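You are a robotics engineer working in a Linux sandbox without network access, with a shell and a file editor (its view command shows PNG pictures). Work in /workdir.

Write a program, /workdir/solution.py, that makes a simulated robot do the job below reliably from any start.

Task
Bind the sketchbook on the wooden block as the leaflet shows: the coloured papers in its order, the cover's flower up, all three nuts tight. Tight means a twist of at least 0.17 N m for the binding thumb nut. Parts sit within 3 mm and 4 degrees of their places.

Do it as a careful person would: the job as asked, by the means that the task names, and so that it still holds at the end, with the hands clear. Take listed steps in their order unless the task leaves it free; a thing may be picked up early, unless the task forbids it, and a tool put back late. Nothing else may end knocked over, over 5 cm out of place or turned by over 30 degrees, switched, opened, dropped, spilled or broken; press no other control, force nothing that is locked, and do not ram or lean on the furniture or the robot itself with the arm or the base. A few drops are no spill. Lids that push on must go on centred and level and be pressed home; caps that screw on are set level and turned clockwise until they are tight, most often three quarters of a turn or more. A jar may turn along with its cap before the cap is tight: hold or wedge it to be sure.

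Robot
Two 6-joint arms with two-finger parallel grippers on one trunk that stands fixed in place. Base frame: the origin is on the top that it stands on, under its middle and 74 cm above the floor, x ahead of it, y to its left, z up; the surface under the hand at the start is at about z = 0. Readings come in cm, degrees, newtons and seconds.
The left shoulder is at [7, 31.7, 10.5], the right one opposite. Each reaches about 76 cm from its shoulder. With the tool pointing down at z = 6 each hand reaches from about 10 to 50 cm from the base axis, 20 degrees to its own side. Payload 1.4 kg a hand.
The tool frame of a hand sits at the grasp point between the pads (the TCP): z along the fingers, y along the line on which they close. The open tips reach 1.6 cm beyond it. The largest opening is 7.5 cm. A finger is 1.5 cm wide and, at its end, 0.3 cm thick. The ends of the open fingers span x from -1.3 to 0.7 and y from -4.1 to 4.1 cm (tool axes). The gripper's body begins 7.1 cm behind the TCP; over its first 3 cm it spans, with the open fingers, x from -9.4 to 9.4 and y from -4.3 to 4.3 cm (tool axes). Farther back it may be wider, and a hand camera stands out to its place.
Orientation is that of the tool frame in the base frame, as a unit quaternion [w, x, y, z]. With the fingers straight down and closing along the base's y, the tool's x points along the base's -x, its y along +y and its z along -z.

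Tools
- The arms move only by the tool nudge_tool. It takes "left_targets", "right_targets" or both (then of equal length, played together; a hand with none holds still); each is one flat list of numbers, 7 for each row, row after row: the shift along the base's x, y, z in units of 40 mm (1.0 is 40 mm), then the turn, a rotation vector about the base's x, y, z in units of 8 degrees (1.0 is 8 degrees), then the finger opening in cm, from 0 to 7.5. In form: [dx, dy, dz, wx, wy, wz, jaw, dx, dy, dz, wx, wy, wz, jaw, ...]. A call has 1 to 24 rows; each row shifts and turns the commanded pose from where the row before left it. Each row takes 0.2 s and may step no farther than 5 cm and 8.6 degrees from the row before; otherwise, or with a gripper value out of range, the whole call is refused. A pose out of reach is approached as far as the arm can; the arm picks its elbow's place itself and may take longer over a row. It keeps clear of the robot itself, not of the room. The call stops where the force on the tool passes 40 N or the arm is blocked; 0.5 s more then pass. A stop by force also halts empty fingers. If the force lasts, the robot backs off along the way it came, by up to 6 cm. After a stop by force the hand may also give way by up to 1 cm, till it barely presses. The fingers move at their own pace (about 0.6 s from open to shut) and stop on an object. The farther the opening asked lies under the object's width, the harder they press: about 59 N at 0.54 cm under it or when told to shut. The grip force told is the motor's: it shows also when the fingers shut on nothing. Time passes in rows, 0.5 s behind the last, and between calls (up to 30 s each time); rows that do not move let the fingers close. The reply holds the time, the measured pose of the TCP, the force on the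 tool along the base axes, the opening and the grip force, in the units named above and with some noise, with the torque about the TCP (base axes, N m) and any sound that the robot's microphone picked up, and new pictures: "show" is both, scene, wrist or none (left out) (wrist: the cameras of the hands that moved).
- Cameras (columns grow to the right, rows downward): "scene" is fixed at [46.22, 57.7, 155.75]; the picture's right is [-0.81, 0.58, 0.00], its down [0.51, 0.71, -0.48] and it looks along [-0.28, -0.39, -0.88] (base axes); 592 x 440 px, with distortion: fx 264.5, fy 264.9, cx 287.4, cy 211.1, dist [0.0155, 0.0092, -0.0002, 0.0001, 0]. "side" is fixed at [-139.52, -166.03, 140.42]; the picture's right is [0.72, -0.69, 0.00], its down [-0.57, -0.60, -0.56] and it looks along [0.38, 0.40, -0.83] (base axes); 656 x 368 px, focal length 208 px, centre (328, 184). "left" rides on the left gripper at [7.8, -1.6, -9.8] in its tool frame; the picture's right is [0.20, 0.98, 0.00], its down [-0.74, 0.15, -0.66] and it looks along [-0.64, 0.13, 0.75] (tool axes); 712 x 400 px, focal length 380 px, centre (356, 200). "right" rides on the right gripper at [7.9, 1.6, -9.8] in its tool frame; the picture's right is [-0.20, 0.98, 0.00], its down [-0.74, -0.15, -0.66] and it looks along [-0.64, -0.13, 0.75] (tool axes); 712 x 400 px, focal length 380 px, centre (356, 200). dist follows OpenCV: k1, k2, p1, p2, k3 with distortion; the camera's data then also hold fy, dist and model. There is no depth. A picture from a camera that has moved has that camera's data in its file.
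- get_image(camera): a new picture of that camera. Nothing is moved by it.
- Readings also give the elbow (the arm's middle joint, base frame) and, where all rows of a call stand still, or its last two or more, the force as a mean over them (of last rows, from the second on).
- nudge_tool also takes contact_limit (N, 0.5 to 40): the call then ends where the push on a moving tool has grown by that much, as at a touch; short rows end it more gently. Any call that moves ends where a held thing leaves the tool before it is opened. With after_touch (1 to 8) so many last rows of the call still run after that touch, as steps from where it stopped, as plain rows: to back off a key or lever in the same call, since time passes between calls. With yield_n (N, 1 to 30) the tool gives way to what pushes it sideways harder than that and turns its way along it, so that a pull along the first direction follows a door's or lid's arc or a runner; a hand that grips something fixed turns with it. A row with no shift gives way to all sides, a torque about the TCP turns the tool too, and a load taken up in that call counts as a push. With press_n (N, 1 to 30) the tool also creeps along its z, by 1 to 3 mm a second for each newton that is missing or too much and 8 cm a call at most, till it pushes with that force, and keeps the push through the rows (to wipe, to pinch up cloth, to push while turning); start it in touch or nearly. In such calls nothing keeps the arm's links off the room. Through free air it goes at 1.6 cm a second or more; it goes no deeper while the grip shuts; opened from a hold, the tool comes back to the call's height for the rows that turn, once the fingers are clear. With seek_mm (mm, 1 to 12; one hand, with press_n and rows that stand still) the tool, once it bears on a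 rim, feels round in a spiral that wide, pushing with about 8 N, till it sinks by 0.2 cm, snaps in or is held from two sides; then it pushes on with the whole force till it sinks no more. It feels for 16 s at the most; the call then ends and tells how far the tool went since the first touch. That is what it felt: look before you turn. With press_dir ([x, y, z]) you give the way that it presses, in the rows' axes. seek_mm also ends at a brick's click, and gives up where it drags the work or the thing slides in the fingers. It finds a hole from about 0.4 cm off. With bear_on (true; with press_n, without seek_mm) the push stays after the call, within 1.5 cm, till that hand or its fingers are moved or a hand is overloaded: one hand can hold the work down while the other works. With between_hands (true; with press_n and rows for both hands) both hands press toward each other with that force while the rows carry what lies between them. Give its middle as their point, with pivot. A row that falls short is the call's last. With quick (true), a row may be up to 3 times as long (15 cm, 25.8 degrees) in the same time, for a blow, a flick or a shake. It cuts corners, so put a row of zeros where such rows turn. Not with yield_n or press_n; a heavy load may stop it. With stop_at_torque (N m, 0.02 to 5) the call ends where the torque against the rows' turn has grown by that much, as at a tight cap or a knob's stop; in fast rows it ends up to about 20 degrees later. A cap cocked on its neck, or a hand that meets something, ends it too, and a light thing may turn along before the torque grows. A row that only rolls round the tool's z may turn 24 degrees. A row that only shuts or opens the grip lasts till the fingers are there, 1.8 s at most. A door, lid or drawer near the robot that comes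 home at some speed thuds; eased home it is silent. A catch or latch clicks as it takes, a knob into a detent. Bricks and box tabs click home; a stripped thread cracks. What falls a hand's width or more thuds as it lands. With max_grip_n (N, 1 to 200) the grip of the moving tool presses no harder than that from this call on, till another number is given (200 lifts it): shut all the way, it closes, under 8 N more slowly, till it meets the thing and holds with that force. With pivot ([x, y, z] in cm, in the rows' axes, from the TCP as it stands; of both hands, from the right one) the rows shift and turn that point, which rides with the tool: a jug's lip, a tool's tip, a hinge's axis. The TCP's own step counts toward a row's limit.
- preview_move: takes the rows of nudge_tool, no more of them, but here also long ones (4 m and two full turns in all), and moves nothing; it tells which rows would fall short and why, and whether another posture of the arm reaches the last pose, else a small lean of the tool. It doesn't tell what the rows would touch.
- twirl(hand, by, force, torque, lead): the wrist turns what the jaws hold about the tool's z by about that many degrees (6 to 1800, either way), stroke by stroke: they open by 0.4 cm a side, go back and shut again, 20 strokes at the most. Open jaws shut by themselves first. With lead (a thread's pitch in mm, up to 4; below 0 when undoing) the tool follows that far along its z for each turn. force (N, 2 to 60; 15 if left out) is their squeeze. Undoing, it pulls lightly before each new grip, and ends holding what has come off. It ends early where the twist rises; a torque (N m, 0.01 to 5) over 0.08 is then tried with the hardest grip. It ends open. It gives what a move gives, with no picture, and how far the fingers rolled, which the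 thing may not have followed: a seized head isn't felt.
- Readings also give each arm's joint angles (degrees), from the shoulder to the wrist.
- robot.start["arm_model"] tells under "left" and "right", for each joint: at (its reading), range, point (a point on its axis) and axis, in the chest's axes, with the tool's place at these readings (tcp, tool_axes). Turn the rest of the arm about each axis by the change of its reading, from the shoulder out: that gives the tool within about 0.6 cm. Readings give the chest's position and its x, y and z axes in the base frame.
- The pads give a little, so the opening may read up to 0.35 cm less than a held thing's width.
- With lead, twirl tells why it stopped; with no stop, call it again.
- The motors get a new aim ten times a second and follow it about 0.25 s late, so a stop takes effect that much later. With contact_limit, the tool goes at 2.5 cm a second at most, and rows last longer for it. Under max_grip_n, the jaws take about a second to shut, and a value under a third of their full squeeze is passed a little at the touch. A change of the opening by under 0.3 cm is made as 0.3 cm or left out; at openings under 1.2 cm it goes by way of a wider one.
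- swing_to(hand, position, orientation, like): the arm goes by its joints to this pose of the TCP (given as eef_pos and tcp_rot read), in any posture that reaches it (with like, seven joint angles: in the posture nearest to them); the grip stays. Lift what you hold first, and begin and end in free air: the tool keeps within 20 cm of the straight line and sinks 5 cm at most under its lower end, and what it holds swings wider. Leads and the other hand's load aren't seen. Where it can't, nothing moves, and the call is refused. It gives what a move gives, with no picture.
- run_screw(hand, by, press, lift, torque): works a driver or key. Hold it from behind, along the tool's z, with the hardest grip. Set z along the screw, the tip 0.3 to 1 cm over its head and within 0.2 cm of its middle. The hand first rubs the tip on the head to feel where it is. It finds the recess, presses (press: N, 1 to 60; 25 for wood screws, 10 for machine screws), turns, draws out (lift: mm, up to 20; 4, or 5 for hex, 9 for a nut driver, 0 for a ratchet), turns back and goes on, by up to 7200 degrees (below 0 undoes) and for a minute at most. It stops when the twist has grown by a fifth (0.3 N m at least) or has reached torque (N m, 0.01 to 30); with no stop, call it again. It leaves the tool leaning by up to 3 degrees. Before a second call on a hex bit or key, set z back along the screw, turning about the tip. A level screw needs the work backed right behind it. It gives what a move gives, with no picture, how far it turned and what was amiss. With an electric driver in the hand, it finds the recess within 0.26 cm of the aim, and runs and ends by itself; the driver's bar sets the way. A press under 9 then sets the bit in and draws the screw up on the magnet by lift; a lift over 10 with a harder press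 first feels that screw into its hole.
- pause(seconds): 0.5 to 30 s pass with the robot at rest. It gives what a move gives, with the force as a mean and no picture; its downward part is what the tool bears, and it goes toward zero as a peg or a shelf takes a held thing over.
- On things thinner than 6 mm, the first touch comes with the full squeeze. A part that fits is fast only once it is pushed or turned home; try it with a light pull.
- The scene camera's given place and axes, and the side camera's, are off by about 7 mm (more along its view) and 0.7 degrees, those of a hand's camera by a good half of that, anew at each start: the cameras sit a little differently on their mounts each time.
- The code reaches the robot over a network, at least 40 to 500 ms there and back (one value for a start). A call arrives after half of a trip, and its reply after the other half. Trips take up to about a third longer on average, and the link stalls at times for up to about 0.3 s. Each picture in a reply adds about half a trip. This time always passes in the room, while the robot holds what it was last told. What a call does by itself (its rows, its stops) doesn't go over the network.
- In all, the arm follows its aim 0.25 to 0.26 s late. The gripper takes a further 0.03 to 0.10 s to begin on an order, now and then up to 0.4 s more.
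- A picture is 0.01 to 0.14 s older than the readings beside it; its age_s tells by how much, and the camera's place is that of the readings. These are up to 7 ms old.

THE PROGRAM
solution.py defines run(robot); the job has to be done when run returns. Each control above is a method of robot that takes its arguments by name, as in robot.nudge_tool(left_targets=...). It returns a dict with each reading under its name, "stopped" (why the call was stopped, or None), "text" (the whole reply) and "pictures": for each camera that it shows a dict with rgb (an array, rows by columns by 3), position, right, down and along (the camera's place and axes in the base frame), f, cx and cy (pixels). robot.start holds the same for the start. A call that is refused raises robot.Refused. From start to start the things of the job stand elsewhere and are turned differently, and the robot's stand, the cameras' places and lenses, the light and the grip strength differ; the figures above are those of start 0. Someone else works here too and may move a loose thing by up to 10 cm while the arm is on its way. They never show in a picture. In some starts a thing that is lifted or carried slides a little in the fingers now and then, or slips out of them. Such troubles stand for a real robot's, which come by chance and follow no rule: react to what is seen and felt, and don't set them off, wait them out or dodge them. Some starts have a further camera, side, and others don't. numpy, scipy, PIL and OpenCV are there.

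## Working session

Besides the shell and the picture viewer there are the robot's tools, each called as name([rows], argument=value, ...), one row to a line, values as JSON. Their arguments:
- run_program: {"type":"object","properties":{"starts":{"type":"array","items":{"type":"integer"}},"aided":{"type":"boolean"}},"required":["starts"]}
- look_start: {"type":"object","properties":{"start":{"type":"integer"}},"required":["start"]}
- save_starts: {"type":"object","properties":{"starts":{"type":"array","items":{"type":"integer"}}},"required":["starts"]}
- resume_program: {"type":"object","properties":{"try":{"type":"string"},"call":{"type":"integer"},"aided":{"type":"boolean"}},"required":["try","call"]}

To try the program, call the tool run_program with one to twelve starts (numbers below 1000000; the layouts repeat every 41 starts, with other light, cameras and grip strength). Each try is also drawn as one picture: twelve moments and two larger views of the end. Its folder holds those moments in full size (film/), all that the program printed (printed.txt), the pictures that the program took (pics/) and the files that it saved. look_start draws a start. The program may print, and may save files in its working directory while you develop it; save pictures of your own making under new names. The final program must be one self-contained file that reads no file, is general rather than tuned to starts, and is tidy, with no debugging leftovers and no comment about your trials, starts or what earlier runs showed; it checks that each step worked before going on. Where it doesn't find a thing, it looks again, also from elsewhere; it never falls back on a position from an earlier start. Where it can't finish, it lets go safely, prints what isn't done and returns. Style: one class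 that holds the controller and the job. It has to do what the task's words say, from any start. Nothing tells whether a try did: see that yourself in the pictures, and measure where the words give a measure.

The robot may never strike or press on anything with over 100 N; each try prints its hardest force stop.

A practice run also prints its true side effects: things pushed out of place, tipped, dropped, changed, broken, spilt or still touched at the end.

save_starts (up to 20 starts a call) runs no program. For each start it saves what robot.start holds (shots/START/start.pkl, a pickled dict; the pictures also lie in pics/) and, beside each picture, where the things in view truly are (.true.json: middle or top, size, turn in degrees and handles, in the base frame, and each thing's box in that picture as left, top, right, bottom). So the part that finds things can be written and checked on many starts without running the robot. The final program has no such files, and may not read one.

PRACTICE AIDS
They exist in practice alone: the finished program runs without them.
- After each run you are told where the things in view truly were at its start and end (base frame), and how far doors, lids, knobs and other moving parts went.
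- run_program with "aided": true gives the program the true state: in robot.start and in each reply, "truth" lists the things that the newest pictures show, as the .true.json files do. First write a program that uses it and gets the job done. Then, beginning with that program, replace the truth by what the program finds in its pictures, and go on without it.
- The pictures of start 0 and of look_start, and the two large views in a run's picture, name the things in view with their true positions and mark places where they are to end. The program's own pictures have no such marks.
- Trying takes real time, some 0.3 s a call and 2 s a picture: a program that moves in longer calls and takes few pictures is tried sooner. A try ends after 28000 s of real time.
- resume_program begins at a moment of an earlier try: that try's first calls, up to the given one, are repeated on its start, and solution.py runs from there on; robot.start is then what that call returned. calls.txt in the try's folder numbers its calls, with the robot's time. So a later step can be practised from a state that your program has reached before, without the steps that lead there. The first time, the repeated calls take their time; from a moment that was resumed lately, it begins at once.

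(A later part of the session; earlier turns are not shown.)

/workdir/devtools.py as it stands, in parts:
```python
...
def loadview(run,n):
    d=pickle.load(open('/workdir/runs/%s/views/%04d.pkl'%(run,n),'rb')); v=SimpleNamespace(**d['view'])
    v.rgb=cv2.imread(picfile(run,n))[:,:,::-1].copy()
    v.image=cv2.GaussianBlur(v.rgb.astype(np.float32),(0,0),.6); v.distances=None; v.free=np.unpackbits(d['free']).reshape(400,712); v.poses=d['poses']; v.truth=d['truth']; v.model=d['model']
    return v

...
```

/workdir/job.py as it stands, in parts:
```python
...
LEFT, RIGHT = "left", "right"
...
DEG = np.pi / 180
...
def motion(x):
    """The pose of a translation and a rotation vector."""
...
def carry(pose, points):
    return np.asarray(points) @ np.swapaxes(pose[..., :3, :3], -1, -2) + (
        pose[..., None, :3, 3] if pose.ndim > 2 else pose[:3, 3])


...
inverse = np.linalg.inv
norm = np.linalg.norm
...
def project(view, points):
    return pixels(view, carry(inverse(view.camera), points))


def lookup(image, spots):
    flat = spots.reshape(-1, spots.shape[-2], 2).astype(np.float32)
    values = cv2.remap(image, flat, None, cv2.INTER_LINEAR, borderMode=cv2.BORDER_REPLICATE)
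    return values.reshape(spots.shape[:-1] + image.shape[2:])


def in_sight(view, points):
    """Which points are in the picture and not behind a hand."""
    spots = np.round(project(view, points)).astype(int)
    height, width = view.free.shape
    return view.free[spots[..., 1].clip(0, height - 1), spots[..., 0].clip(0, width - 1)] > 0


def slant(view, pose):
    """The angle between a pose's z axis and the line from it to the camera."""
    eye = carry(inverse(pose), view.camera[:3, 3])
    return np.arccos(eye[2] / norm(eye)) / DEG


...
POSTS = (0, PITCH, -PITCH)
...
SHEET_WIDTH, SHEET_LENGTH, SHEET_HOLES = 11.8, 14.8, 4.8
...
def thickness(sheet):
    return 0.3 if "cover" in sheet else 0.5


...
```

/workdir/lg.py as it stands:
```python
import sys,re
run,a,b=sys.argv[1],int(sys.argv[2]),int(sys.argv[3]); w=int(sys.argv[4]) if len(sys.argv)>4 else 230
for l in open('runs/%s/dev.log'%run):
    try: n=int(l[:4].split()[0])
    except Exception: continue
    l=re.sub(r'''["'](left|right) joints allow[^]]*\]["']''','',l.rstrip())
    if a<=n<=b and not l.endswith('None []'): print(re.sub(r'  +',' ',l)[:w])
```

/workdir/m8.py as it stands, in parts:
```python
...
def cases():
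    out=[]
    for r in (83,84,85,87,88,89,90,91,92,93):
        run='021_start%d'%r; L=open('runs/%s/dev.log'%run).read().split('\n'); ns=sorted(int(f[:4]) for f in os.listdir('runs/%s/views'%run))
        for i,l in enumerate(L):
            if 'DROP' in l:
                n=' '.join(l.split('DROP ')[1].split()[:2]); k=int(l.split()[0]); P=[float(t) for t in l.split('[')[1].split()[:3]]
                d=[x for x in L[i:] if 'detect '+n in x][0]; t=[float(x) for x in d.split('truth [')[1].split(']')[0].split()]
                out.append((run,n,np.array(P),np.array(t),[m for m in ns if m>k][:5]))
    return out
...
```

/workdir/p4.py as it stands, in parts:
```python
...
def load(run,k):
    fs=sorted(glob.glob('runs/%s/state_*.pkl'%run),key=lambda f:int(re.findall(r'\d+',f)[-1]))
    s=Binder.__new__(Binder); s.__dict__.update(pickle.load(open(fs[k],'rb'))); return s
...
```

```bash
cd /workdir && grep -n "TROUBLE\|DROPPED\|MARK\|PINCH\|PASS\|detect" runs/037_start150/dev.log | cut -c1-210 | tail -50; echo; grep -n "TROUBLE\|DROPPED\|MARK\|PINCH\|PASS\|detect" runs/037_start151/dev.log | cut -c1-210 | tail -40
```

```text
29: 26 MARK survey_left t 78.5
42: 39 MARK survey_right t 117.1
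54: 51 DROPPED bar at [-17.92  27.16  12.61]
55: 52 TROUBLE the bar slipped out of the left hand
61: 58 detect 2 4s [('bar', '[-18.57 31.49 1.37 | -0.24 0.08 69.76]')]  truth [-18.6  31.5   3.5] y-20 t0
110: 97 MARK seat_bar t 220.6
111: 97 MARK clear_nuts t 220.6
120:105 PASS left (-4.2 5.7 a-35 f0) to (-4.5 -6.3 a22 f0) at [5.00 -22.00 27.00 | -6.02 9.44 12.40]
123:107 DROPPED back cover at [  3.36 -25.39  22.46]
124:108 TROUBLE the back cover slipped out of the left hand
134:118 detect back cover 4 5s [2.18 -24.22 9.42 | -0.05 68.02 -0.11]  truth [  2.2 -24.2   9.4] y90 t112
135:118 PINCH 2.2 (-6.1 5.2 a0 f0) pitch 0
147:132 PASS left (-6.1 5.2 a-0 f0) to (2.1 6.3 a-120 f0) at [6.80 -31.62 41.68 | -150.01 76.27 14.85]
160:146 PASS right (2.2 -6.2 a120 f1) to (4.6 3.8 a165 f1) at [2.61 -24.53 39.92 | 41.76 152.65 -37.67]
172:158 PASS left (4.5 3.7 a165 f1) to (-4.5 -6.3 a22 f0) at [-8.38 -27.45 32.73 | -106.03 -137.86 19.49]
208:196 MARK back cover t 518.6
217:206 PASS left (-4.1 5.8 a-35 f0) to (-4.5 -6.3 a22 f0) at [5.00 -22.00 27.00 | -6.02 9.44 12.40]
220:208 DROPPED white paper at [-0.38 16.59 42.9 ]
221:209 TROUBLE the white paper slipped out of the left hand
231:220 detect white paper 4 6s [3.32 17.38 8.50 | 8.81 108.13 17.29]  truth [ 3.3 17.4  8.4] y93 t72
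232:220 PINCH 2.6 (-4.6 -5.2 a0 f0) pitch 21
245:236 PASS left (-4.5 5.3 a0 f1) to (5.2 6.1 a-105 f0) at [-0.02 -24.00 27.68 | 148.40 -64.06 -40.03]
259:251 PASS right (5.2 -6.2 a105 f1) to (-4.8 6.3 a-30 f0) at [-6.24 -29.76 29.75 | -5.71 8.93 -31.00]
273:265 PASS left (-4.7 6.4 a-30 f0) to (-4.5 -6.3 a22 f0) at [5.00 -22.00 27.00 | -6.02 9.44 12.40]
310:302 MARK white paper t 771.2
319:313 PASS left (-4.4 5.8 a-35 f0) to (-4.5 -6.3 a22 f0) at [5.00 -22.00 27.00 | -6.02 9.44 12.40]
364:358 MARK yellow paper t 872.0
373:366 PASS left (-4.4 5.8 a-35 f0) to (-4.5 -6.3 a22 f0) at [5.00 -22.00 27.00 | -6.02 9.44 12.40]
420:414 MARK pink paper t 972.1
429:424 PASS left (-4.2 5.7 a-35 f0) to (-4.5 -6.3 a22 f0) at [5.00 -22.00 27.00 | -6.02 9.44 12.40]
432:425 DROPPED blue paper at [ -0.91 -25.81  21.97]
433:426 TROUBLE the blue paper slipped out of the left hand
443:436 detect blue paper 4 6s [-7.58 -16.90 3.02 | 166.14 -21.41 2.71]  truth [ -7.6 -16.9   3. ] y75 t167
444:436 PINCH 2.6 (-1.8 6.5 a-45 f1) pitch 12
457:452 PASS left (-1.8 6.6 a-45 f1) to (-4.5 -6.3 a22 f0) at [5.00 -22.00 27.00 | -6.02 9.44 12.40]
499:495 MARK blue paper t 1139.1
508:505 PASS left (-4.4 5.8 a-35 f0) to (-4.5 -6.3 a22 f0) at [5.00 -22.00 27.00 | -6.02 9.44 12.40]
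511:507 DROPPED green paper at [ 8.41  4.17 42.47]
512:508 TROUBLE the green paper slipped out of the left hand
522:518 detect green paper 4 8s None  truth [ 7.7 15.4  3.6] y94 t145
527:523 detect green paper 6 6s [7.74 15.28 3.64 | -1.18 35.46 3.57]  truth [ 7.7 15.4  3.6] y94 t145
528:523 PINCH 1.4 (-5.5 -1.5 a30 f1) pitch 0
540:538 PASS left (-5.5 1.4 a-30 f0) to (-3.8 -6.1 a75 f0) at [4.60 -27.98 38.82 | -10.68 -10.91 -34.32]
548:545 PASS left (5.3 0.9 a-150 f1) to (-2.8 -6.1 a90 f1) at [-1.13 -37.50 35.59 | -82.91 -156.22 30.43]
561:558 PASS right (-2.9 -6.0 a90 f1) to (-4.3 5.8 a-35 f0) at [6.85 -32.05 25.02 | -19.56 42.40 -20.60]
574:572 PASS left (-4.2 5.9 a-35 f0) to (-4.5 -6.3 a22 f0) at [5.00 -22.00 27.00 | -6.02 9.44 12.40]
611:612 TROUBLE the green paper did not slip into its place
636:638 TROUBLE the green paper did not slip into its place
672:675 TROUBLE the green paper did not slip into its place
706:710 TROUBLE the green paper did not slip into its place

26: 25 detect 12 12s [('bar', '[-19.55 14.00 1.36 | 0.33 0.41 27.25]')]  truth [-19.5  14.    3.5] y-63 t0
27: 25 detect 12 9s [('nut 1', '[-18.02 3.58 1.52 | 0.00 0.00 0.00]'), ('nut 2', '[-20.12 26.27 1.51 | 0.00 0.00 0.00]'), ('nut 3', '[-3.71 12.52 1.48 | 0.00 0.00 0.00]')]  truth [-3.7 12.5  1.5] y-71 t0
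29: 26 MARK survey_left t 64.0
42: 39 MARK survey_right t 101.4
54: 51 DROPPED bar at [-14.92  11.74   7.81]
55: 52 TROUBLE the bar slipped out of the left hand
61: 57 detect 2 3s [('bar', '[-19.14 13.79 1.33 | 1.64 -0.23 26.17]')]  truth [-19.1  13.8   3.5] y-64 t0
100: 86 MARK seat_bar t 163.2
101: 86 MARK clear_nuts t 163.2
110: 96 PASS left (-4.3 5.9 a-35 f0) to (-4.5 -6.3 a22 f0) at [5.00 -22.00 27.00 | -6.02 9.44 12.40]
113: 98 DROPPED back cover at [  5.01 -22.64  26.29]
114: 99 TROUBLE the back cover slipped out of the left hand
124:109 detect back cover 4 7s None  truth [  6.  -17.7   6.7] y98 t101
129:113 detect back cover 6 10s [5.98 -17.65 6.72 | -5.77 78.73 6.68]  truth [  6.  -17.7   6.7] y98 t101
130:113 PINCH 2.2 (-4.6 5.2 a0 f1) pitch 0
142:127 PASS left (-4.5 5.2 a-0 f1) to (-5.2 -6.1 a75 f0) at [5.01 -22.62 40.52 | 5.75 -15.82 -3.73]
150:133 PASS left (4.5 4.6 a-179 f0) to (-3.4 -6.3 a120 f1) at [5.76 -31.36 40.67 | 36.19 162.90 2.31]
162:143 PASS right (-3.4 -6.2 a120 f1) to (-4.3 5.8 a-35 f0) at [-4.52 -34.91 41.51 | -6.47 -10.22 -26.70]
175:159 PASS left (-4.2 5.7 a-35 f0) to (-4.5 -6.3 a22 f0) at [5.00 -22.00 27.00 | -6.02 9.44 12.40]
210:195 TROUBLE the back cover did not slip into its place
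232:218 TROUBLE the back cover did not slip into its place
257:244 TROUBLE the back cover did not slip into its place
282:271 TROUBLE the back cover did not slip into its place
```

```bash
cd /workdir && python3 lg.py 037_start150 536 548 200; python3 lg.py 037_start151 125 135 200; ls runs/037_start150/ov | grep green | head -20;  ls runs/037_start151/ov | grep back | head -30
```

```text
536 jaws left 0 F[ 2. -0. -0.] T[0. 0.13 0.04] w0.42 g 57.0
537 through left 9 err [0.11 -0.08 -0.40 | -0.43 0.47 -0.02] F[-1. -0. -3.] T[ 0. -0.01 0.01] w0.42 g 56.5
538 jaws right 2.6 F[-0. 0. 1.] T[-0.01 0.02 0.01] w2.62 g 0.0
538 PASS left (-5.5 1.4 a-30 f0) to (-3.8 -6.1 a75 f0) at [4.60 -27.98 38.82 | -10.68 -10.91 -34.32]
538 route left 1 vias to [-16. -19. 134. -50. -47. 72.] 0.3s
541 line left [ 0.96 -23.84 37.34] err [0.05 -0.03 -0.08 | 0.21 0.49 -0.23] F[-0. -0. 1.] T[ 0.03 0.05 -0.01] w0.42 room 38
541 route right 1 vias to [34. 7. 57. 35. 28. 77.] 0.3s
543 locate right 0.00 0 NO [0.00 0.00 0.00 | 0.00 0.00 0.00]
543 sight green paper 0.96 155 at [4.78 -27.51 38.32 | -9.13 -10.36 -33.92] d [0.14 0.53 -0.34 | 1.24 -0.49 0.83] truth [ 4.5 -27.9 38.6] y-125 t14
544 jaws right 2.6 F[-2. -0. -3.] T[ 0. -0.06 -0.01] w2.62 g 0.1
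544 route right 0 vias to [ 5. -25. 120. 15. 0. 90.] 0.1s
545 PASS left (5.3 0.9 a-150 f1) to (-2.8 -6.1 a90 f1) at [-1.13 -37.50 35.59 | -82.91 -156.22 30.43]
545 route left 0 vias to [-27. -9. 134. -69. -54. 50.] 0.0s
546 route right 1 vias to [17. 5. 47. 62. 37. 75.] 0.1s
548 locate right 0.33 6 NO [0.00 0.00 0.00 | 0.00 0.00 0.00]
548 sight green paper 0.99 193 at [-1.44 -37.63 36.17 | 83.41 155.89 -31.94] d [-0.34 -0.09 0.32 | -0.79 0.26 -0.66] truth [ -1.5 -37.8 36.2] y-148 t20
548 route right 1 vias to [ 21. -29. 97. 40. 11. 79.] 0.1s
125 jaws left 0 F[-1. -1. -1.] T[-0.03 -0.02 0.04] w0.21 g 57.2
126 through left 9 err [-0.00 0.14 -0.21 | 0.25 0.46 -0.04] F[ 1. -1. -1.] T[ 0.01 -0.07 0.02] w0.21 g 56.9
127 jaws right 2.6 F[ 0. -0. 0.] T[-0.03 0. 0.03] w2.55 g 0.1
127 PASS left (-4.5 5.2 a-0 f1) to (-5.2 -6.1 a75 f0) at [5.01 -22.62 40.52 | 5.75 -15.82 -3.73]
127 route left 0 vias to [ -8. -41. 137. -19. 3. -85.] 0.1s
129 line left [ 0.87 -17.13 39.98] err [-0.02 0.07 -0.11 | 0.19 0.01 -0.32] F[-0. -1. -2.] T[0.01 0.01 0.02] w0.21 room 33
129 route right 0 vias to [37. 11. 70. -3. 55. 86.] 0.0s
131 locate right 1.00 13 NO [0.00 0.00 0.00 | 0.00 0.00 0.00]
131 sight back cover 0.99 142 at [5.13 -21.80 40.16 | 7.74 -15.20 -2.49] d [0.14 0.75 -0.24 | 1.60 0.42 1.66] truth [ 4.7 -22.7 40.5] y87 t163
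132 jaws right 2.6 F[-0. 0. -0.] T[-0.02 0.02 -0.05] w2.55 g 0.0
132 route right 0 vias to [ 5. -25. 120. 15. 0. 90.] 0.0s
133 PASS left (4.5 4.6 a-179 f0) to (-3.4 -6.3 a120 f1) at [5.76 -31.36 40.67 | 36.19 162.90 2.31]
133 route left 0 vias to [-13. -26. 128. -24. -14. -92.] 0.0s
134 route right 0 vias to [29. -4. 80. 3. 28. 87.] 0.0s
0498_green_paper.jpg
0526_green_paper.jpg
0531_green_paper.jpg
0543_green_paper.jpg
0548_green_paper.jpg
0563_green_paper.jpg
0576_green_paper.jpg
0592_green_paper.jpg
0594_green_paper.jpg
0595_green_paper.jpg
0597_green_paper.jpg
0599_green_paper.jpg
0601_green_paper.jpg
0603_green_paper.jpg
0606_green_paper.jpg
0609_green_paper.jpg
0612_green_paper.jpg
0620_green_paper.jpg
0622_green_paper.jpg
0624_green_paper.jpg
0089_back_cover.jpg
0116_back_cover.jpg
0121_back_cover.jpg
0131_back_cover.jpg
0136_back_cover.jpg
0148_back_cover.jpg
0162_back_cover.jpg
0175_back_cover.jpg
0177_back_cover.jpg
0179_back_cover.jpg
0180_back_cover.jpg
0182_back_cover.jpg
0184_back_cover.jpg
0186_back_cover.jpg
0189_back_cover.jpg
0192_back_cover.jpg
0195_back_cover.jpg
0202_back_cover.jpg
0204_back_cover.jpg
0205_back_cover.jpg
0207_back_cover.jpg
0209_back_cover.jpg
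0212_back_cover.jpg
0215_back_cover.jpg
0218_back_cover.jpg
0226_back_cover.jpg
0228_back_cover.jpg
0229_back_cover.jpg
0231_back_cover.jpg
0233_back_cover.jpg
```

```bash
cd /workdir && python3 -c "
import cv2,numpy as np
fs=['runs/037_start150/ov/%04d_green_paper.jpg'%n for n in (543,548,592)]+['runs/037_start151/ov/%04d_back_cover.jpg'%n for n in (131,136,175)]
ims=[cv2.resize(cv2.imread(f),(712,400),interpolation=cv2.INTER_AREA) for f in fs]
cv2.imwrite('m.png',np.hstack([np.vstack(ims[:3]),np.vstack(ims[3:])]))"
```

```text
(no output)
```

View /workdir/m.png

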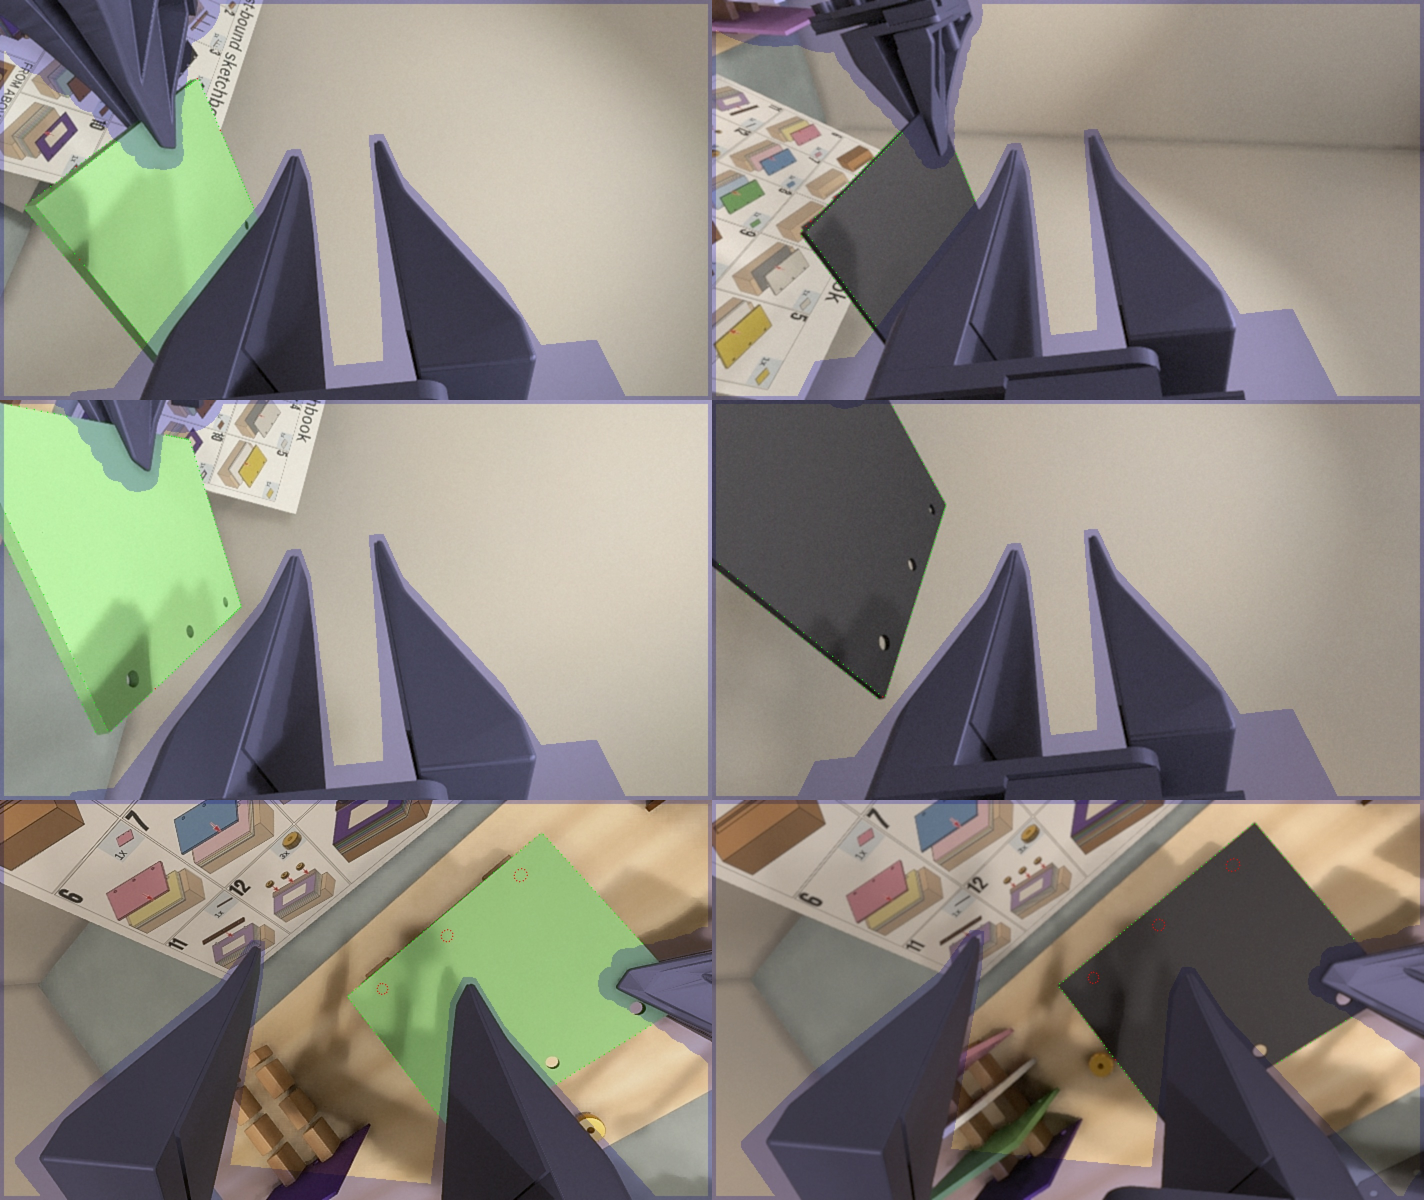

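```bash
cd /workdir && cat devtools.py; cat src/b_vision.py
```

```text
import job, numpy as np, cv2
from job import *
np.set_printoptions(precision=2,suppress=True,linewidth=170)
def f6(x): return '[%s | %s]'%(' '.join('%.2f'%v for v in x[:3]),' '.join('%.2f'%v for v in x[3:]/DEG))
def overlay(view,shape,pose=np.eye(4),others=(),s=1,step=.4,im=None,mask=True):
    if im is None:
        im=(255*(view.rgb[:,:,::-1]/255.)**.75).astype(np.uint8)
        if mask: im[view.free==0]=im[view.free==0]*[1,.75,.75]+[0,0,0]
        im=cv2.resize(im,None,fx=s,fy=s,interpolation=cv2.INTER_CUBIC)
    P,D=seen_edges(view,shape,pose,list(others),step)
    if len(P):
        u,n,_=edge_geometry(view,pose,P,D,np.zeros(3)); o,w=nearby_edges(view,u,n,2); g=((np.abs(o)<1)&(w>.2)).any(1)
        for p,k in zip(u,g): cv2.circle(im,(int((p[0]+.5)*s),int((p[1]+.5)*s)),1 if s>1 else 1,(0,255,0) if k else (0,0,255),-1)
    return im
class Fake:
    def __init__(s,start): s.start=start; s.pic=None
    def get_image(s,camera): return {'pictures':{camera:s.pic}}
import pickle,glob
def loadview(run,n):
    d=pickle.load(open('/workdir/runs/%s/views/%04d.pkl'%(run,n),'rb')); v=SimpleNamespace(**d['view'])
    v.rgb=cv2.imread(picfile(run,n))[:,:,::-1].copy()
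    v.image=cv2.GaussianBlur(v.rgb.astype(np.float32),(0,0),.6); v.distances=None; v.free=np.unpackbits(d['free']).reshape(400,712); v.poses=d['poses']; v.truth=d['truth']; v.model=d['model']
    return v

import os
def picfile(run,n):
    R='/workdir/runs/%s/'%run; vs=sorted(int(f[:4]) for f in os.listdir(R+'views'))
    ps=sorted((f for f in os.listdir(R+'pics') if f.endswith('png') and not f.startswith('000')),key=lambda f:int(f.split('_')[0]))
    ps=ps[len(ps)-len(vs):] if len(ps)>len(vs) else ps
    return R+'pics/'+ps[vs.index(n)]
def supple(joints):
    """Which postures are far from those in which two of the joints line up."""
    in_plane = np.nan_to_num(joints) * [0, 1, 1, 1, 1, 1]
    return (link_frames(in_plane)[..., 4, 0, 3] > 9) & (np.abs(in_plane[..., 4]) < 60)


# Shapes are lists of primitives: (kind, pose, size).

def box(centre, size):
    return "box", shift(*centre), np.array(size) / 2


def rod(centre, radius, height):
    return "rod", shift(*centre), np.array([radius, radius, height / 2])


def hub(centre, radius, height):
    """A short rod under a wider one, which hides it from above."""
    return "hub", shift(*centre), np.array([radius, radius, height / 2])


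def ring(centre, radius):
    return "ring", shift(*centre), np.array([radius, radius, 0])


def stroke(start, end):
    return "stroke", shift(*start), np.array(end) - start


def placed(pose, shape):
    return [(kind, pose @ own, size) for kind, own, size in shape]


def outline(shape, eye, step):
    """Points on the edges that face the eye, and the edges' directions there."""
    points, directions = [], []
    for kind, pose, size in shape:
        local = (eye - pose[:3, 3]) @ pose[:3, :3]
        lines, circles, near_end = [], [], np.copysign(size[2], local[2])
        if kind == "hub" and local[2] > 0.35 * norm(local):
            continue
        if kind == "stroke":
            lines.append((size / 2, size / 2))
        elif kind == "box":
            for axis in np.flatnonzero(size > 0.3):
                for a, b in ((1, 1), (1, -1), (-1, 1), (-1, -1)):
                    side = np.roll([0, a, b], axis)
                    if (side * local > size).any():
                        lines.append((side * size, np.eye(3)[axis] * size))
        else:
            circles.append((near_end, 0, np.pi))
        if kind in ("rod", "hub") and size[2]:
            facing = np.arctan2(local[1], local[0])
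            half = np.arccos(min(1, size[0] / (norm(local[:2]) + 1e-9)))
            if half > 0:
                circles.append((-near_end, facing, half))
                lines += [(size * [np.cos(a), np.sin(a), 0], size * [0, 0, 1])
                          for a in (facing - half, facing + half)]
        for middle, half in lines:
            count = int(np.clip(2 * norm(half) / step, 1, 60 / step))
            t = (np.arange(count)[:, None] + 0.5) / count * 2 - 1
            points.append(carry(pose, middle + t * half))
            directions.append(np.tile(pose[:3, :3] @ half / norm(half), (count, 1)))
        for height, middle, half in circles:
            count = int(max(2 * half * size[0] / step, 4 * half, 1))
            a = middle + ((np.arange(count) + 0.5) / count * 2 - 1) * half
            points.append(carry(pose, np.c_[size[0] * np.cos(a), size[0] * np.sin(a), height + 0 * a]))
            directions.append(np.c_[-np.sin(a), np.cos(a), 0 * a] @ pose[:3, :3].T)
    return np.vstack(points), np.vstack(directions)


def solids(shape):
    """The boxes and rods of a shape as stacks of inverse poses and half sizes."""
    kept = [(inverse(pose), size) for kind, pose, size in shape if kind in ("box", "rod")]
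    return np.array([k[0] for k in kept]).reshape(-1, 4, 4), np.array([k[1] for k in kept]).reshape(-1, 1, 3)


def hidden(shape, eye, points):
    """Which points lie behind the shape's boxes and rods."""
    slim = [(kind, pose, size * [0.7, 0.7, 1] if kind == "rod" else size) for kind, pose, size in shape]
    into, half = solids(slim)
    start = carry(into, eye[None])
    ray = carry(into, points) - start + 1e-9
    half = half - np.minimum(0.1, 0.25 * half)
    near, far = (-half - start) / ray, (half - start) / ray
    enter, leave = np.minimum(near, far).max(-1), np.maximum(near, far).min(-1)
    return ((enter < leave) & (enter < 1) & (leave > 0)).any(0)


def distances(shape, points):
    """Signed distance of each point from the nearest of the shape's boxes and rods."""
    into, half = solids(shape)
    over = np.abs(carry(into, points)) - half
    return (norm(np.maximum(over, 0), axis=-1) + np.minimum(over.max(-1), 0)).min(0, initial=99)


# Fitting shapes to the edges in pictures. A view holds a picture and its camera's pose.

INDEPENDENT_EDGES = 40  # neighbouring edge points share their errors, so a fit counts as this many at most


def pixels(view, local):
    return local[..., :2] / np.maximum(local[..., 2:], 0.5) * view.focal + view.centre


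def project(view, points):
    return pixels(view, carry(inverse(view.camera), points))


def lookup(image, spots):
    flat = spots.reshape(-1, spots.shape[-2], 2).astype(np.float32)
    values = cv2.remap(image, flat, None, cv2.INTER_LINEAR, borderMode=cv2.BORDER_REPLICATE)
    return values.reshape(spots.shape[:-1] + image.shape[2:])


def in_sight(view, points):
    """Which points are in the picture and not behind a hand."""
    spots = np.round(project(view, points)).astype(int)
    height, width = view.free.shape
    return view.free[spots[..., 1].clip(0, height - 1), spots[..., 0].clip(0, width - 1)] > 0


def slant(view, pose):
    """The angle between a pose's z axis and the line from it to the camera."""
    eye = carry(inverse(pose), view.camera[:3, 3])
    return np.arccos(eye[2] / norm(eye)) / DEG


def seen_edges(view, shape, pose, others, step, framed=True):
    eye = view.camera[:3, 3]
    points, directions = outline(shape, carry(inverse(pose), eye), step)
    world = carry(pose, points)
    keep = in_sight(view, world) if framed else np.ones(len(points), bool)
    keep[keep] = ~hidden(placed(pose, shape) + others, eye, world[keep])
    return points[keep], directions[keep]


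def edge_geometry(view, pose, points, directions, pivot):
    """Pixels and normals of model edges, and how they shift with a small motion about the pivot."""
    into = inverse(view.camera) @ pose
    local = carry(into, points)
    spots = pixels(view, local)
    along = pixels(view, local + 0.01 * directions @ into[:3, :3].T) - spots
    normals = along[:, ::-1] * [-1, 1] / (norm(along, axis=1)[:, None] + 1e-12)
    depth = np.maximum(local[:, 2:], 0.5)
    slope = np.c_[normals, -(normals * local[:, :2] / depth).sum(1)] * view.focal / depth @ into[:3, :3]
    return spots, normals, np.c_[slope, np.cross(points - pivot, slope)]


def nearby_edges(view, spots, normals, reach):
    """Offsets and weights of the three strongest edges along each normal."""
    across, along = np.arange(-reach - 2, reach + 2.1, 0.5), np.arange(-2, 2.1, 1)
    grid = (spots[:, None, None] + along[:, None, None] * (normals[:, ::-1] * [1, -1])[:, None, None]
            + across[:, None] * normals[:, None, None])
    profile = lookup(view.image, grid).mean(1)
    rise = profile[:, 3:] - profile[:, :-3]
    slope = norm(rise, axis=2)
    contrast = norm(rise / (profile[:, 3:] + profile[:, :-3] + 50) * 2, axis=2)[:, 1:-1]
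    before, here, after = slope[:, :-2], slope[:, 1:-1], slope[:, 2:]
    peaks = np.where((here >= before) & (here > after), contrast, 0)
    offsets = across[1:-4] + 0.75 + 0.25 * (before - after) / np.minimum(before - 2 * here + after, -1e-6)
    best = np.argsort(-peaks, 1)[:, :3]
    weights = np.clip((np.take_along_axis(peaks, best, 1) - 0.03) / 0.1, 0, 1)
    return np.take_along_axis(offsets, best, 1), weights


def edge_distances(view, known=np.nan):
    """For eight directions, each pixel's distance from an edge that runs that way and is not a known one."""
    if view.distances is None:
        smooth = cv2.GaussianBlur(view.image, (0, 0), 0.8)
        dx, dy = cv2.Sobel(smooth, -1, 1, 0) / 8, cv2.Sobel(smooth, -1, 0, 1) / 8
        grain = np.percentile(np.hypot(dx, dy).max(2), 25)
        dx, dy = (slope / np.maximum(smooth + 25, 130 * grain) for slope in (dx, dy))
        angle = np.arctan2(2 * (dx * dy).sum(2), (dx * dx - dy * dy).sum(2)) / 2 + np.pi / 2
        edges = cv2.Canny((dx * 2000).astype(np.int16), (dy * 2000).astype(np.int16), 35, 60, L2gradient=True)
        edges = (edges > 0) & (view.free > 0) & ~(np.abs(np.sin(angle - known)) < 0.25)
        view.distances = np.array([
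            cv2.distanceTransform(np.uint8(~(edges & (np.abs(np.sin(angle - k * np.pi / 8)) < 0.3))), cv2.DIST_L2, 3)
            for k in range(8)]).clip(0, 60).astype(np.uint8)
    return view.distances


def unexplained(view, shape):
    """A copy of the view whose edges leave out those of the shape."""
    spots, normals, _ = edge_geometry(view, np.eye(4), *seen_edges(view, shape, np.eye(4), [], 0.25), 0)
    known = np.full(view.free.shape, np.nan, np.float32)
    for (column, row), (x, y) in zip(np.round(spots), normals):
        cv2.circle(known, (int(column), int(row)), 3, float(np.arctan2(x, -y)), -1)
    copy = SimpleNamespace(**{**vars(view), "distances": None})
    edge_distances(copy, known)
    return copy


def edge_cells(view, poses, points, directions):
    """For each pose, the direction, row and column of the model's edge points in the picture."""
    into = (inverse(view.camera) @ poses).astype(np.float32)
    spots = pixels(view, carry(into, points.astype(np.float32)))
    along = pixels(view, carry(into, (points + 0.1 * directions).astype(np.float32))) - spots
    return (np.round(np.arctan2(along[..., 1], along[..., 0]) * 8 / np.pi).astype(int) % 8,
            np.round(spots[..., 1]).clip(0, view.free.shape[0] - 1).astype(int),
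            np.round(spots[..., 0]).clip(0, view.free.shape[1] - 1).astype(int))


def edge_score(view, poses, points, directions, width):
    """For each pose, how well the model's points fall on edges that run their way."""
    way, row, column = edge_cells(view, poses, points, directions)
    near = np.maximum(0, 1 - edge_distances(view)[way, row, column] / width)
    return ((near - 0.3) * (view.free[row, column] > 0)).sum(-1)


def about(pivot, x):
    return shift(*pivot) @ motion(x) @ shift(*-pivot)


def search_pose(views, shape, pose, covariance, others, pivot, step, count):
    """The best of many poses drawn round the expected one, narrowed down in rounds."""
    random = np.random.default_rng(0)
    models, slopes = [], []
    for view in views:
        points, directions = seen_edges(view, shape, pose, others, step, framed=False)
        spots, _, slope = edge_geometry(view, pose, points, directions, pivot)
        leeway = 2 * np.sqrt(((slope @ covariance) * slope).sum(1))[:, None]
        near = np.flatnonzero((np.abs(spots - view.centre) < view.centre + np.minimum(leeway, 120)).all(1))
        near = random.permutation(near)[:300]
        models.append((view, points[near], directions[near]))
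        slopes.append(slope[near])
    slopes = np.vstack(slopes)
    if len(slopes) < 8:
        return pose
    tries = random.multivariate_normal(np.zeros(6), covariance, count)
    for width in (16, 11, 8, 6, 4):
        score = np.concatenate([sum(edge_score(view, pose @ about(pivot, part), points, directions, width)
                                    for view, points, directions in models)
                                for part in np.array_split(tries, len(tries) // 1000 + 1)])
        best = tries[np.argsort(-score)[:count // 200 + 8]]
        jitter = inverse(inverse(covariance) + slopes.T @ slopes / len(slopes) / (0.17 * width) ** 2)
        tries = np.repeat(best, 40, 0) + random.multivariate_normal(np.zeros(6), jitter, 40 * len(best))
        tries[::40] = best
    return pose @ about(pivot, best[0])


def search_anywhere(views, shape, poses):
    """Narrows poses from all over down to the few, well apart, whose edges stand out most in the views."""
    random = np.random.default_rng(0)
    points, directions = outline(shape, np.array([0, 0, 40.0]), 3.5)
    rounds = (22, 1500, 1), (16, 600, 0.7), (11, 300, 0.45), (8, 150, 0.3), (5, 150, 0.15), (4, 999, 0)
    for width, keep, jitter in rounds:
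        score = np.zeros(len(poses))
        for view in views:
            near = np.maximum(0, 1 - edge_distances(view) / np.float32(width))
            worth = np.array([(plane - cv2.blur(plane, (61, 61)) - 0.1) * view.free for plane in near])
            score += np.concatenate([worth[edge_cells(view, part, points, directions)].sum(-1)
                                     for part in np.array_split(poses, len(poses) // 2000 + 1)])
        poses = poses[np.argsort(-score)]
        _, firsts = np.unique(np.round(gap(np.eye(4), poses[:20 * keep]) / spread(jitter + 0.1, 9 * jitter + 1)),
                              return_index=True, axis=0)
        poses = poses[np.sort(firsts)[:keep]]
        if jitter:
            steps = random.normal(0, spread(jitter, 7 * jitter), (keep, 40, 6)) * (np.arange(40) > 0)[:, None]
            poses = (poses[:, None] @ motion(steps)).reshape(-1, 4, 4)
    return apart(poses, 6)


def apart(poses, count):
    """The first few of these poses that are at different places."""
    kept = []
    for pose in poses:
        if len(kept) < count and all(norm(pose[:3, 3] - other[:3, 3]) > 1.5 for other in kept):
            kept.append(pose)
    return kept


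def fit_pose(views, shape, expected, doubt, others=(), pivot=(0, 0, 0), step=0.4, tries=0,
             reaches=(6, 4, 3, 2)):
    """Fits a shape's pose to the edges in the views.

    doubt is the spread or covariance of the expected pose, in the shape's axes and about the pivot.
    Gives the pose, its information matrix, and the number and share of edge points that matched.
    """
    covariance = np.diag(doubt ** 2) if doubt.ndim == 1 else doubt
    pivot, others, prior = np.array(pivot, float), list(others), inverse(covariance)
    pose = search_pose(views, shape, expected, covariance, others, pivot, step, tries) if tries else expected
    for reach in reaches:
        matches = []
        for view in views:
            points, directions = seen_edges(view, shape, pose, others, step)
            if len(points):
                spots, normals, _ = edge_geometry(view, pose, points, directions, pivot)
                offsets, weights = nearby_edges(view, spots, normals, reach)
                matches.append((view, points, directions, spots, normals, offsets, weights))
        if not matches:
            return SimpleNamespace(pose=pose, information=np.zeros((6, 6)), matched=0, share=0)
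        for round_ in range(6):
            scale = max(0.5, reach / (1.5 + 0.7 * round_))
            information, pull, trust = np.zeros((6, 6)), np.zeros(6), []
            for view, points, directions, spots, normals, offsets, weights in matches:
                now, _, slope = edge_geometry(view, pose, points, directions, pivot)
                misses = offsets - ((now - spots) * normals).sum(1)[:, None]
                votes = weights * np.exp(-0.5 * (misses / scale) ** 2)
                votes /= votes.sum(1)[:, None] + 0.1
                information += slope.T @ (slope * votes.sum(1)[:, None]) / scale ** 2
                pull += slope.T @ (votes * misses).sum(1) / scale ** 2
                trust.append(votes.sum(1))
            moved = gap(np.eye(4), shift(*-pivot) @ inverse(expected) @ pose @ shift(*pivot))
            worth = 1 / (1 + sum(part.sum() for part in trust) / INDEPENDENT_EDGES)
            pose = pose @ about(pivot, np.linalg.solve(worth * information + prior, worth * pull - prior @ moved))
    good = np.concatenate(trust) > 0.5
    return SimpleNamespace(pose=pose, information=information, matched=good.sum(), share=good.mean())
```

```bash
cd /workdir && for d in runs/*; do [ -d $d/views ] && echo -n "$(basename $d):$(ls $d/views | wc -l) "; done; echo; ls runs/037_start150/pics | head -5; cat runs/037_start150/pics/010_left.json; head -20 runs/037_start150/calls.txt
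```

```text
008_start2:42 009_start10:29 009_start2:43 009_start4:26 010_start10:5 011_start2:103 012_start2:27 013_start2:23 014_start2:16 015_start12:12 015_start13:12 015_start14:12 015_start17:12 015_start21:12 015_start24:12 015_start31:12 015_start33:12 015_start38:12 015_start40:12 015_start5:12 015_start8:12 016_start46:60 016_start49:64 016_start53:129 016_start54:226 016_start55:64 016_start56:92 016_start58:64 016_start62:281 016_start65:64 016_start72:166 016_start74:359 016_start79:64 019_start82:54 019_start83:17 019_start84:205 019_start85:195 019_start87:193 019_start88:197 019_start89:84 019_start90:231 019_start91:202 019_start92:96 019_start93:191 020_start82:14 020_start83:14 020_start84:14 020_start85:14 020_start87:14 020_start88:14 020_start89:14 020_start90:14 020_start91:14 020_start92:14 020_start93:14 021_start82:16 021_start83:78 021_start84:23 021_start85:33 021_start87:34 021_start88:70 021_start89:17 021_start90:25 021_start91:48 021_start92:35 021_start93:22 022_start100:304 022_start101:190 022_start102:47 022_start103:194 022_start104:203 022_start105:176 022_start94:233 022_start95:157 022_start96:162 022_start97:212 022_start98:178 022_start99:188 025_start106:208 025_start107:60 025_start108:209 025_start109:182 025_start110:143 025_start111:155 025_start112:60 025_start113:178 025_start114:200 025_start115:264 025_start116:193 025_start117:170 028_start100:194 028_start102:199 028_start106:193 028_start107:180 028_start110:198 028_start111:92 028_start112:186 028_start115:236 028_start117:191 028_start122:200 028_start95:193 028_start96:160 029_start96:3 030_start111:189 030_start115:197 030_start118:202 030_start119:210 030_start120:190 030_start121:197 030_start123:224 030_start124:175 030_start125:197 030_start126:189 030_start127:191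 030_start96:172 034_start133:2 036_start149:249 037_start141:27 037_start143:108 037_start144:250 037_start148:124 037_start150:192 037_start151:85 
000_left.json
000_left.png
000_right.json
000_right.png
000_scene.json
1 1.3 s nudge_tool
2 5.9 s nudge_tool
3 6.2 s get_image
4 11.2 s nudge_tool
5 11.6 s get_image
6 14.5 s nudge_tool
7 14.8 s get_image
8 18.1 s nudge_tool
9 18.4 s get_image
10 21.4 s nudge_tool
11 21.7 s get_image
12 23.5 s nudge_tool
13 23.9 s get_image
14 28.2 s nudge_tool
15 28.6 s get_image
16 30.6 s nudge_tool
17 31.0 s get_image
18 34.3 s nudge_tool
19 34.7 s get_image
20 39.7 s nudge_toolcat: runs/037_start150/pics/010_left.json: No such file or directory
```

```bash
cd /workdir && cat > h1.py <<'EOF'
from devtools import *
import re
D=[]
for run in ['030_start%d'%k for k in (111,115,118,119,120,121,123,124,125,126,127,96)]+['037_start%d'%k for k in (143,144,148,150,151)]+['036_start149']:
    last=None; seen=set()
    for l in open('runs/%s/dev.log'%run):
        m=re.match(r'\s*(\d+) sight (\w+ (?:paper|cover)) ([\d.]+) (\d+) at \[(.*?)\]',l)
        if m:
            n,name=int(m[1]),m[2]
            x=np.array([float(t) for t in m[5].replace('|','').split()]); x[3:]*=DEG
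            if float(m[3])<.5 or x[2]<12: continue
            try: v=loadview(run,n)
            except Exception as e: continue
            if v.hand==LEFT and abs(x[0]+2)<2 and abs(x[1])<2 and x[2]<15:
                if name in seen: continue
                seen.add(name); kind='watch'
            elif x[2]>17: kind='pass'
            else: continue
            v.poses=None; v.truth=None; del v.rgb
            pose=motion(x)
            face=np.sign(carry(inverse(pose), v.camera[:3, 3])[2]) * thickness(name) / 2
            g=np.array([(a,b,0) for a in np.arange(-.9,.91,.1) for b in np.arange(-.9,.91,.1)])
            P=carry(pose,np.array([g+[s*SHEET_HOLES,y,face] for s in (1,-1) for y in POSTS]))
            D.append(dict(run=run,n=n,name=name,kind=kind,col=lookup(v.image,project(v,P)),vis=in_sight(v,P),slant=slant(v,pose)))
pickle.dump(D,open('holes.pkl','wb')); print(len(D))
EOF
time python3 h1.py
```

```text
258
real	0m10.822s
user	0m8.322s
sys	0m0.674s
```

```bash
cd /workdir && cat > h2.py <<'EOF'
from devtools import *
D=pickle.load(open('holes.pkl','rb'))
g=np.array([(a,b) for a in np.arange(-.9,.91,.1) for b in np.arange(-.9,.91,.1)]); r=norm(g,axis=1)
inner,outer=r<.45,(r>.6)&(r<.75)
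def measure(c):
    plain=np.median(c[:,outer],1,keepdims=True)
    d=norm(c-plain,axis=2)/(norm(plain,axis=2)+30)
    return np.percentile(d[:,inner],75,axis=1)-np.percentile(d[:,outer],85,axis=1)
H=[];N=[]
for d in D:
    m=measure(d['col']); vis=d['vis'][:,r<.75].all(1)
    d['m']=np.where(vis,m,np.nan)
    H+=[x for x in d['m'][:3] if x==x]; N+=[x for x in d['m'][3:] if x==x]
print(len(H),len(N)); print(np.percentile(H,[0,1,2,5,10,25,50]).round(3),np.percentile(N,[50,75,90,95,98,99,100]).round(3))
for d in D:
    v=np.nansum(np.clip(d['m']/.03-1,-1,1)*[1,1,1,-1,-1,-1])
    if v<1.5: print(d['run'],d['n'],d['name'],d['kind'],'%.0f'%d['slant'],d['m'].round(3),'%.1f'%v)
EOF
python3 h2.py
```

```text
736 288
[-0.1  -0.01 -0.    0.19  0.23  0.29  0.34] [-0.   -0.   -0.    0.3   0.58  1.01  2.15]
030_start120 113 back cover pass 62 [ nan  nan  nan 1.47  nan 2.15] -2.0
037_start144 616 brown paper pass 114 [nan 0.7 nan nan nan nan] 1.0
037_start148 192 white paper pass 61 [-0.     nan -0.    0.31  0.28  0.26] -5.0
037_start150 548 green paper pass 122 [  nan -0.01 -0.    0.43  0.33  0.34] -5.0
037_start150 563 green paper pass 71 [-0.   -0.   -0.    0.6   0.57   nan] -5.0
037_start150 576 green paper pass 59 [-0.   -0.   -0.01  0.41   nan  0.29] -5.0
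037_start150 592 green paper watch 6 [-0.09 -0.05 -0.     nan   nan   nan] -3.0
037_start151 136 back cover pass 123 [ nan  nan  nan 0.49 0.37 1.  ] -3.0
037_start151 148 back cover pass 70 [-0.01 -0.01   nan   nan  0.63   nan] -3.0
037_start151 162 back cover pass 60 [-0.01  0.   -0.01  1.12   nan  0.57] -4.9
037_start151 175 back cover watch 7 [-0.05 -0.1   0.     nan   nan   nan] -3.0
```

```bash
cd /workdir && grep -n "TROUBLE\|PASS\|PINCH" runs/030_start120/dev.log | head -6 | cut -c1-200; cat ed.py; python3 lg.py 037_start141 26 200 220 | tail -32
```

```text
93: 80 TROUBLE the back cover slipped out of the left hand
105: 94 PINCH 2.2 (4.6 -3.5 a180 f0) pitch 0
117:109 PASS left (4.5 3.5 a-180 f1) to (-4.5 -6.3 a22 f0) at [-2.25 -30.28 33.41 | -103.22 -138.27 36.51]
124:116 PASS left (-4.2 3.6 a0 f0) to (4.8 1.1 a-150 f0) at [-0.48 -36.48 26.74 | 118.22 -101.14 -71.00]
138:131 PASS right (4.8 -1.0 a150 f1) to (4.1 6.1 a-90 f0) at [0.64 -38.40 41.08 | -38.88 157.88 -8.55]
150:141 PASS left (4.2 6.2 a-90 f0) to (-4.5 -6.3 a22 f0) at [-0.81 -34.11 29.26 | -2.69 5.07 27.85]
def sub(f,a,b,n=1):
    s=open(f).read(); assert s.count(a)>=1,(f,a); open(f,'w').write(s.replace(a,b,n))
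def cut(f,a,b,new):
    s=open(f).read(); i=s.index(a); j=s.index(b,i) if b else len(s); open(f,'w').write(s[:i]+new+s[j:])
A,B_,C,D,E=('src/%s.py'%n for n in ('a_geometry','b_vision','c_world','d_control','e_job'))
 51 step left [0.00 0.00 4.00 | 0.00 0.00 0.00] went [0.02 0.23 3.96 | -0.00 0.00 0.09] F[ 1. 1. -2.] T[-0.02 -0.02 0.01] w0.46
 51 route left 2 vias to [15. 19. 83. 72. -2. 16.] 0.5s
 52 DROPPED bar at [-18.03 22.88 13.41]
 53 TROUBLE the bar slipped out of the left hand
 54 jaws left 7.5 F[1. 1. 1.] T[0.02 0.01 0.04] w7.50 g 0.1
 54 route left 0 vias to [107. -29. 115. 68. -38. -98.] 0.1s
 56 locate left 0.95 457 [0.03 0.03 0.03 | 0.05 0.07 -0.10]
 56 route left 0 vias to [ 69. -23. 102. 71. -5. -100.] 0.0s
 58 locate left 0.94 227 [0.14 -0.04 0.08 | 0.02 0.14 -0.23]
 58 detect 2 10s [('bar', '[-16.70 23.13 1.71 | -82.32 68.01 73.56]')] truth [-17.1 25.2 1.5] y11 t96
 58 TROUBLE there is no way to grasp the bar
 59 jaws left 7.5 F[ 0. -1. -0.] T[ 0. -0.01 0. ] w7.50 g 0.1
 59 route left 0 vias to [ 97. -35. 119. 62. -31. -105.] 0.0s
 61 locate left 0.91 388 [0.06 0.06 -0.02 | 0.06 0.19 0.14]
 61 route left 0 vias to [ 54. -22. 103. 75. 19. 90.] 0.4s
 64 locate left 0.97 727 [-0.07 0.00 -0.05 | -0.04 -0.03 0.18]
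 64 detect 2 9s [('bar', '[-16.71 23.11 1.76 | -82.48 67.87 73.23]')] truth [-17.1 25.2 1.5] y11 t96
 64 TROUBLE there is no way to grasp the bar
 65 jaws left 7.5 F[-1. 0. -1.] T[-0.01 -0.07 0. ] w7.50 g 0.1
 65 route left 0 vias to [ 36. -21. 108. 76. 35. 93.] 0.0s
 67 locate left 0.96 649 [0.03 -0.03 -0.01 | -0.01 -0.01 -0.07]
 67 route left 0 vias to [100. 20. 70. 85. -50. -85.] 0.2s
 70 locate left 0.97 741 [-0.03 -0.03 0.04 | 0.06 -0.04 -0.01]
 70 detect 2 8s [('bar', '[-16.74 23.08 1.92 | -83.91 69.78 72.39]')] truth [-17.1 25.2 1.5] y11 t96
 70 TROUBLE there is no way to grasp the bar
 71 jaws left 7.5 F[ 1. -2. -2.] T[ 0. 0.03 -0.02] w7.50 g 0.0
 71 route left 0 vias to [101. -11. 97. 78. -35. -91.] 0.0s
 73 locate left 0.95 431 [0.05 -0.03 0.01 | 0.04 0.07 -0.02]
 73 route left 0 vias to [129. -12. 119. 76. -58. -88.] 0.1s
 75 locate left 0.92 760 [-0.09 0.07 -0.03 | -0.03 -0.02 0.10]
 75 detect 2 6s [('bar', '[-16.73 23.09 1.79 | -81.71 67.73 74.00]')] truth [-17.1 25.2 1.5] y11 t96
 75 TROUBLE there is no way to grasp the bar
```

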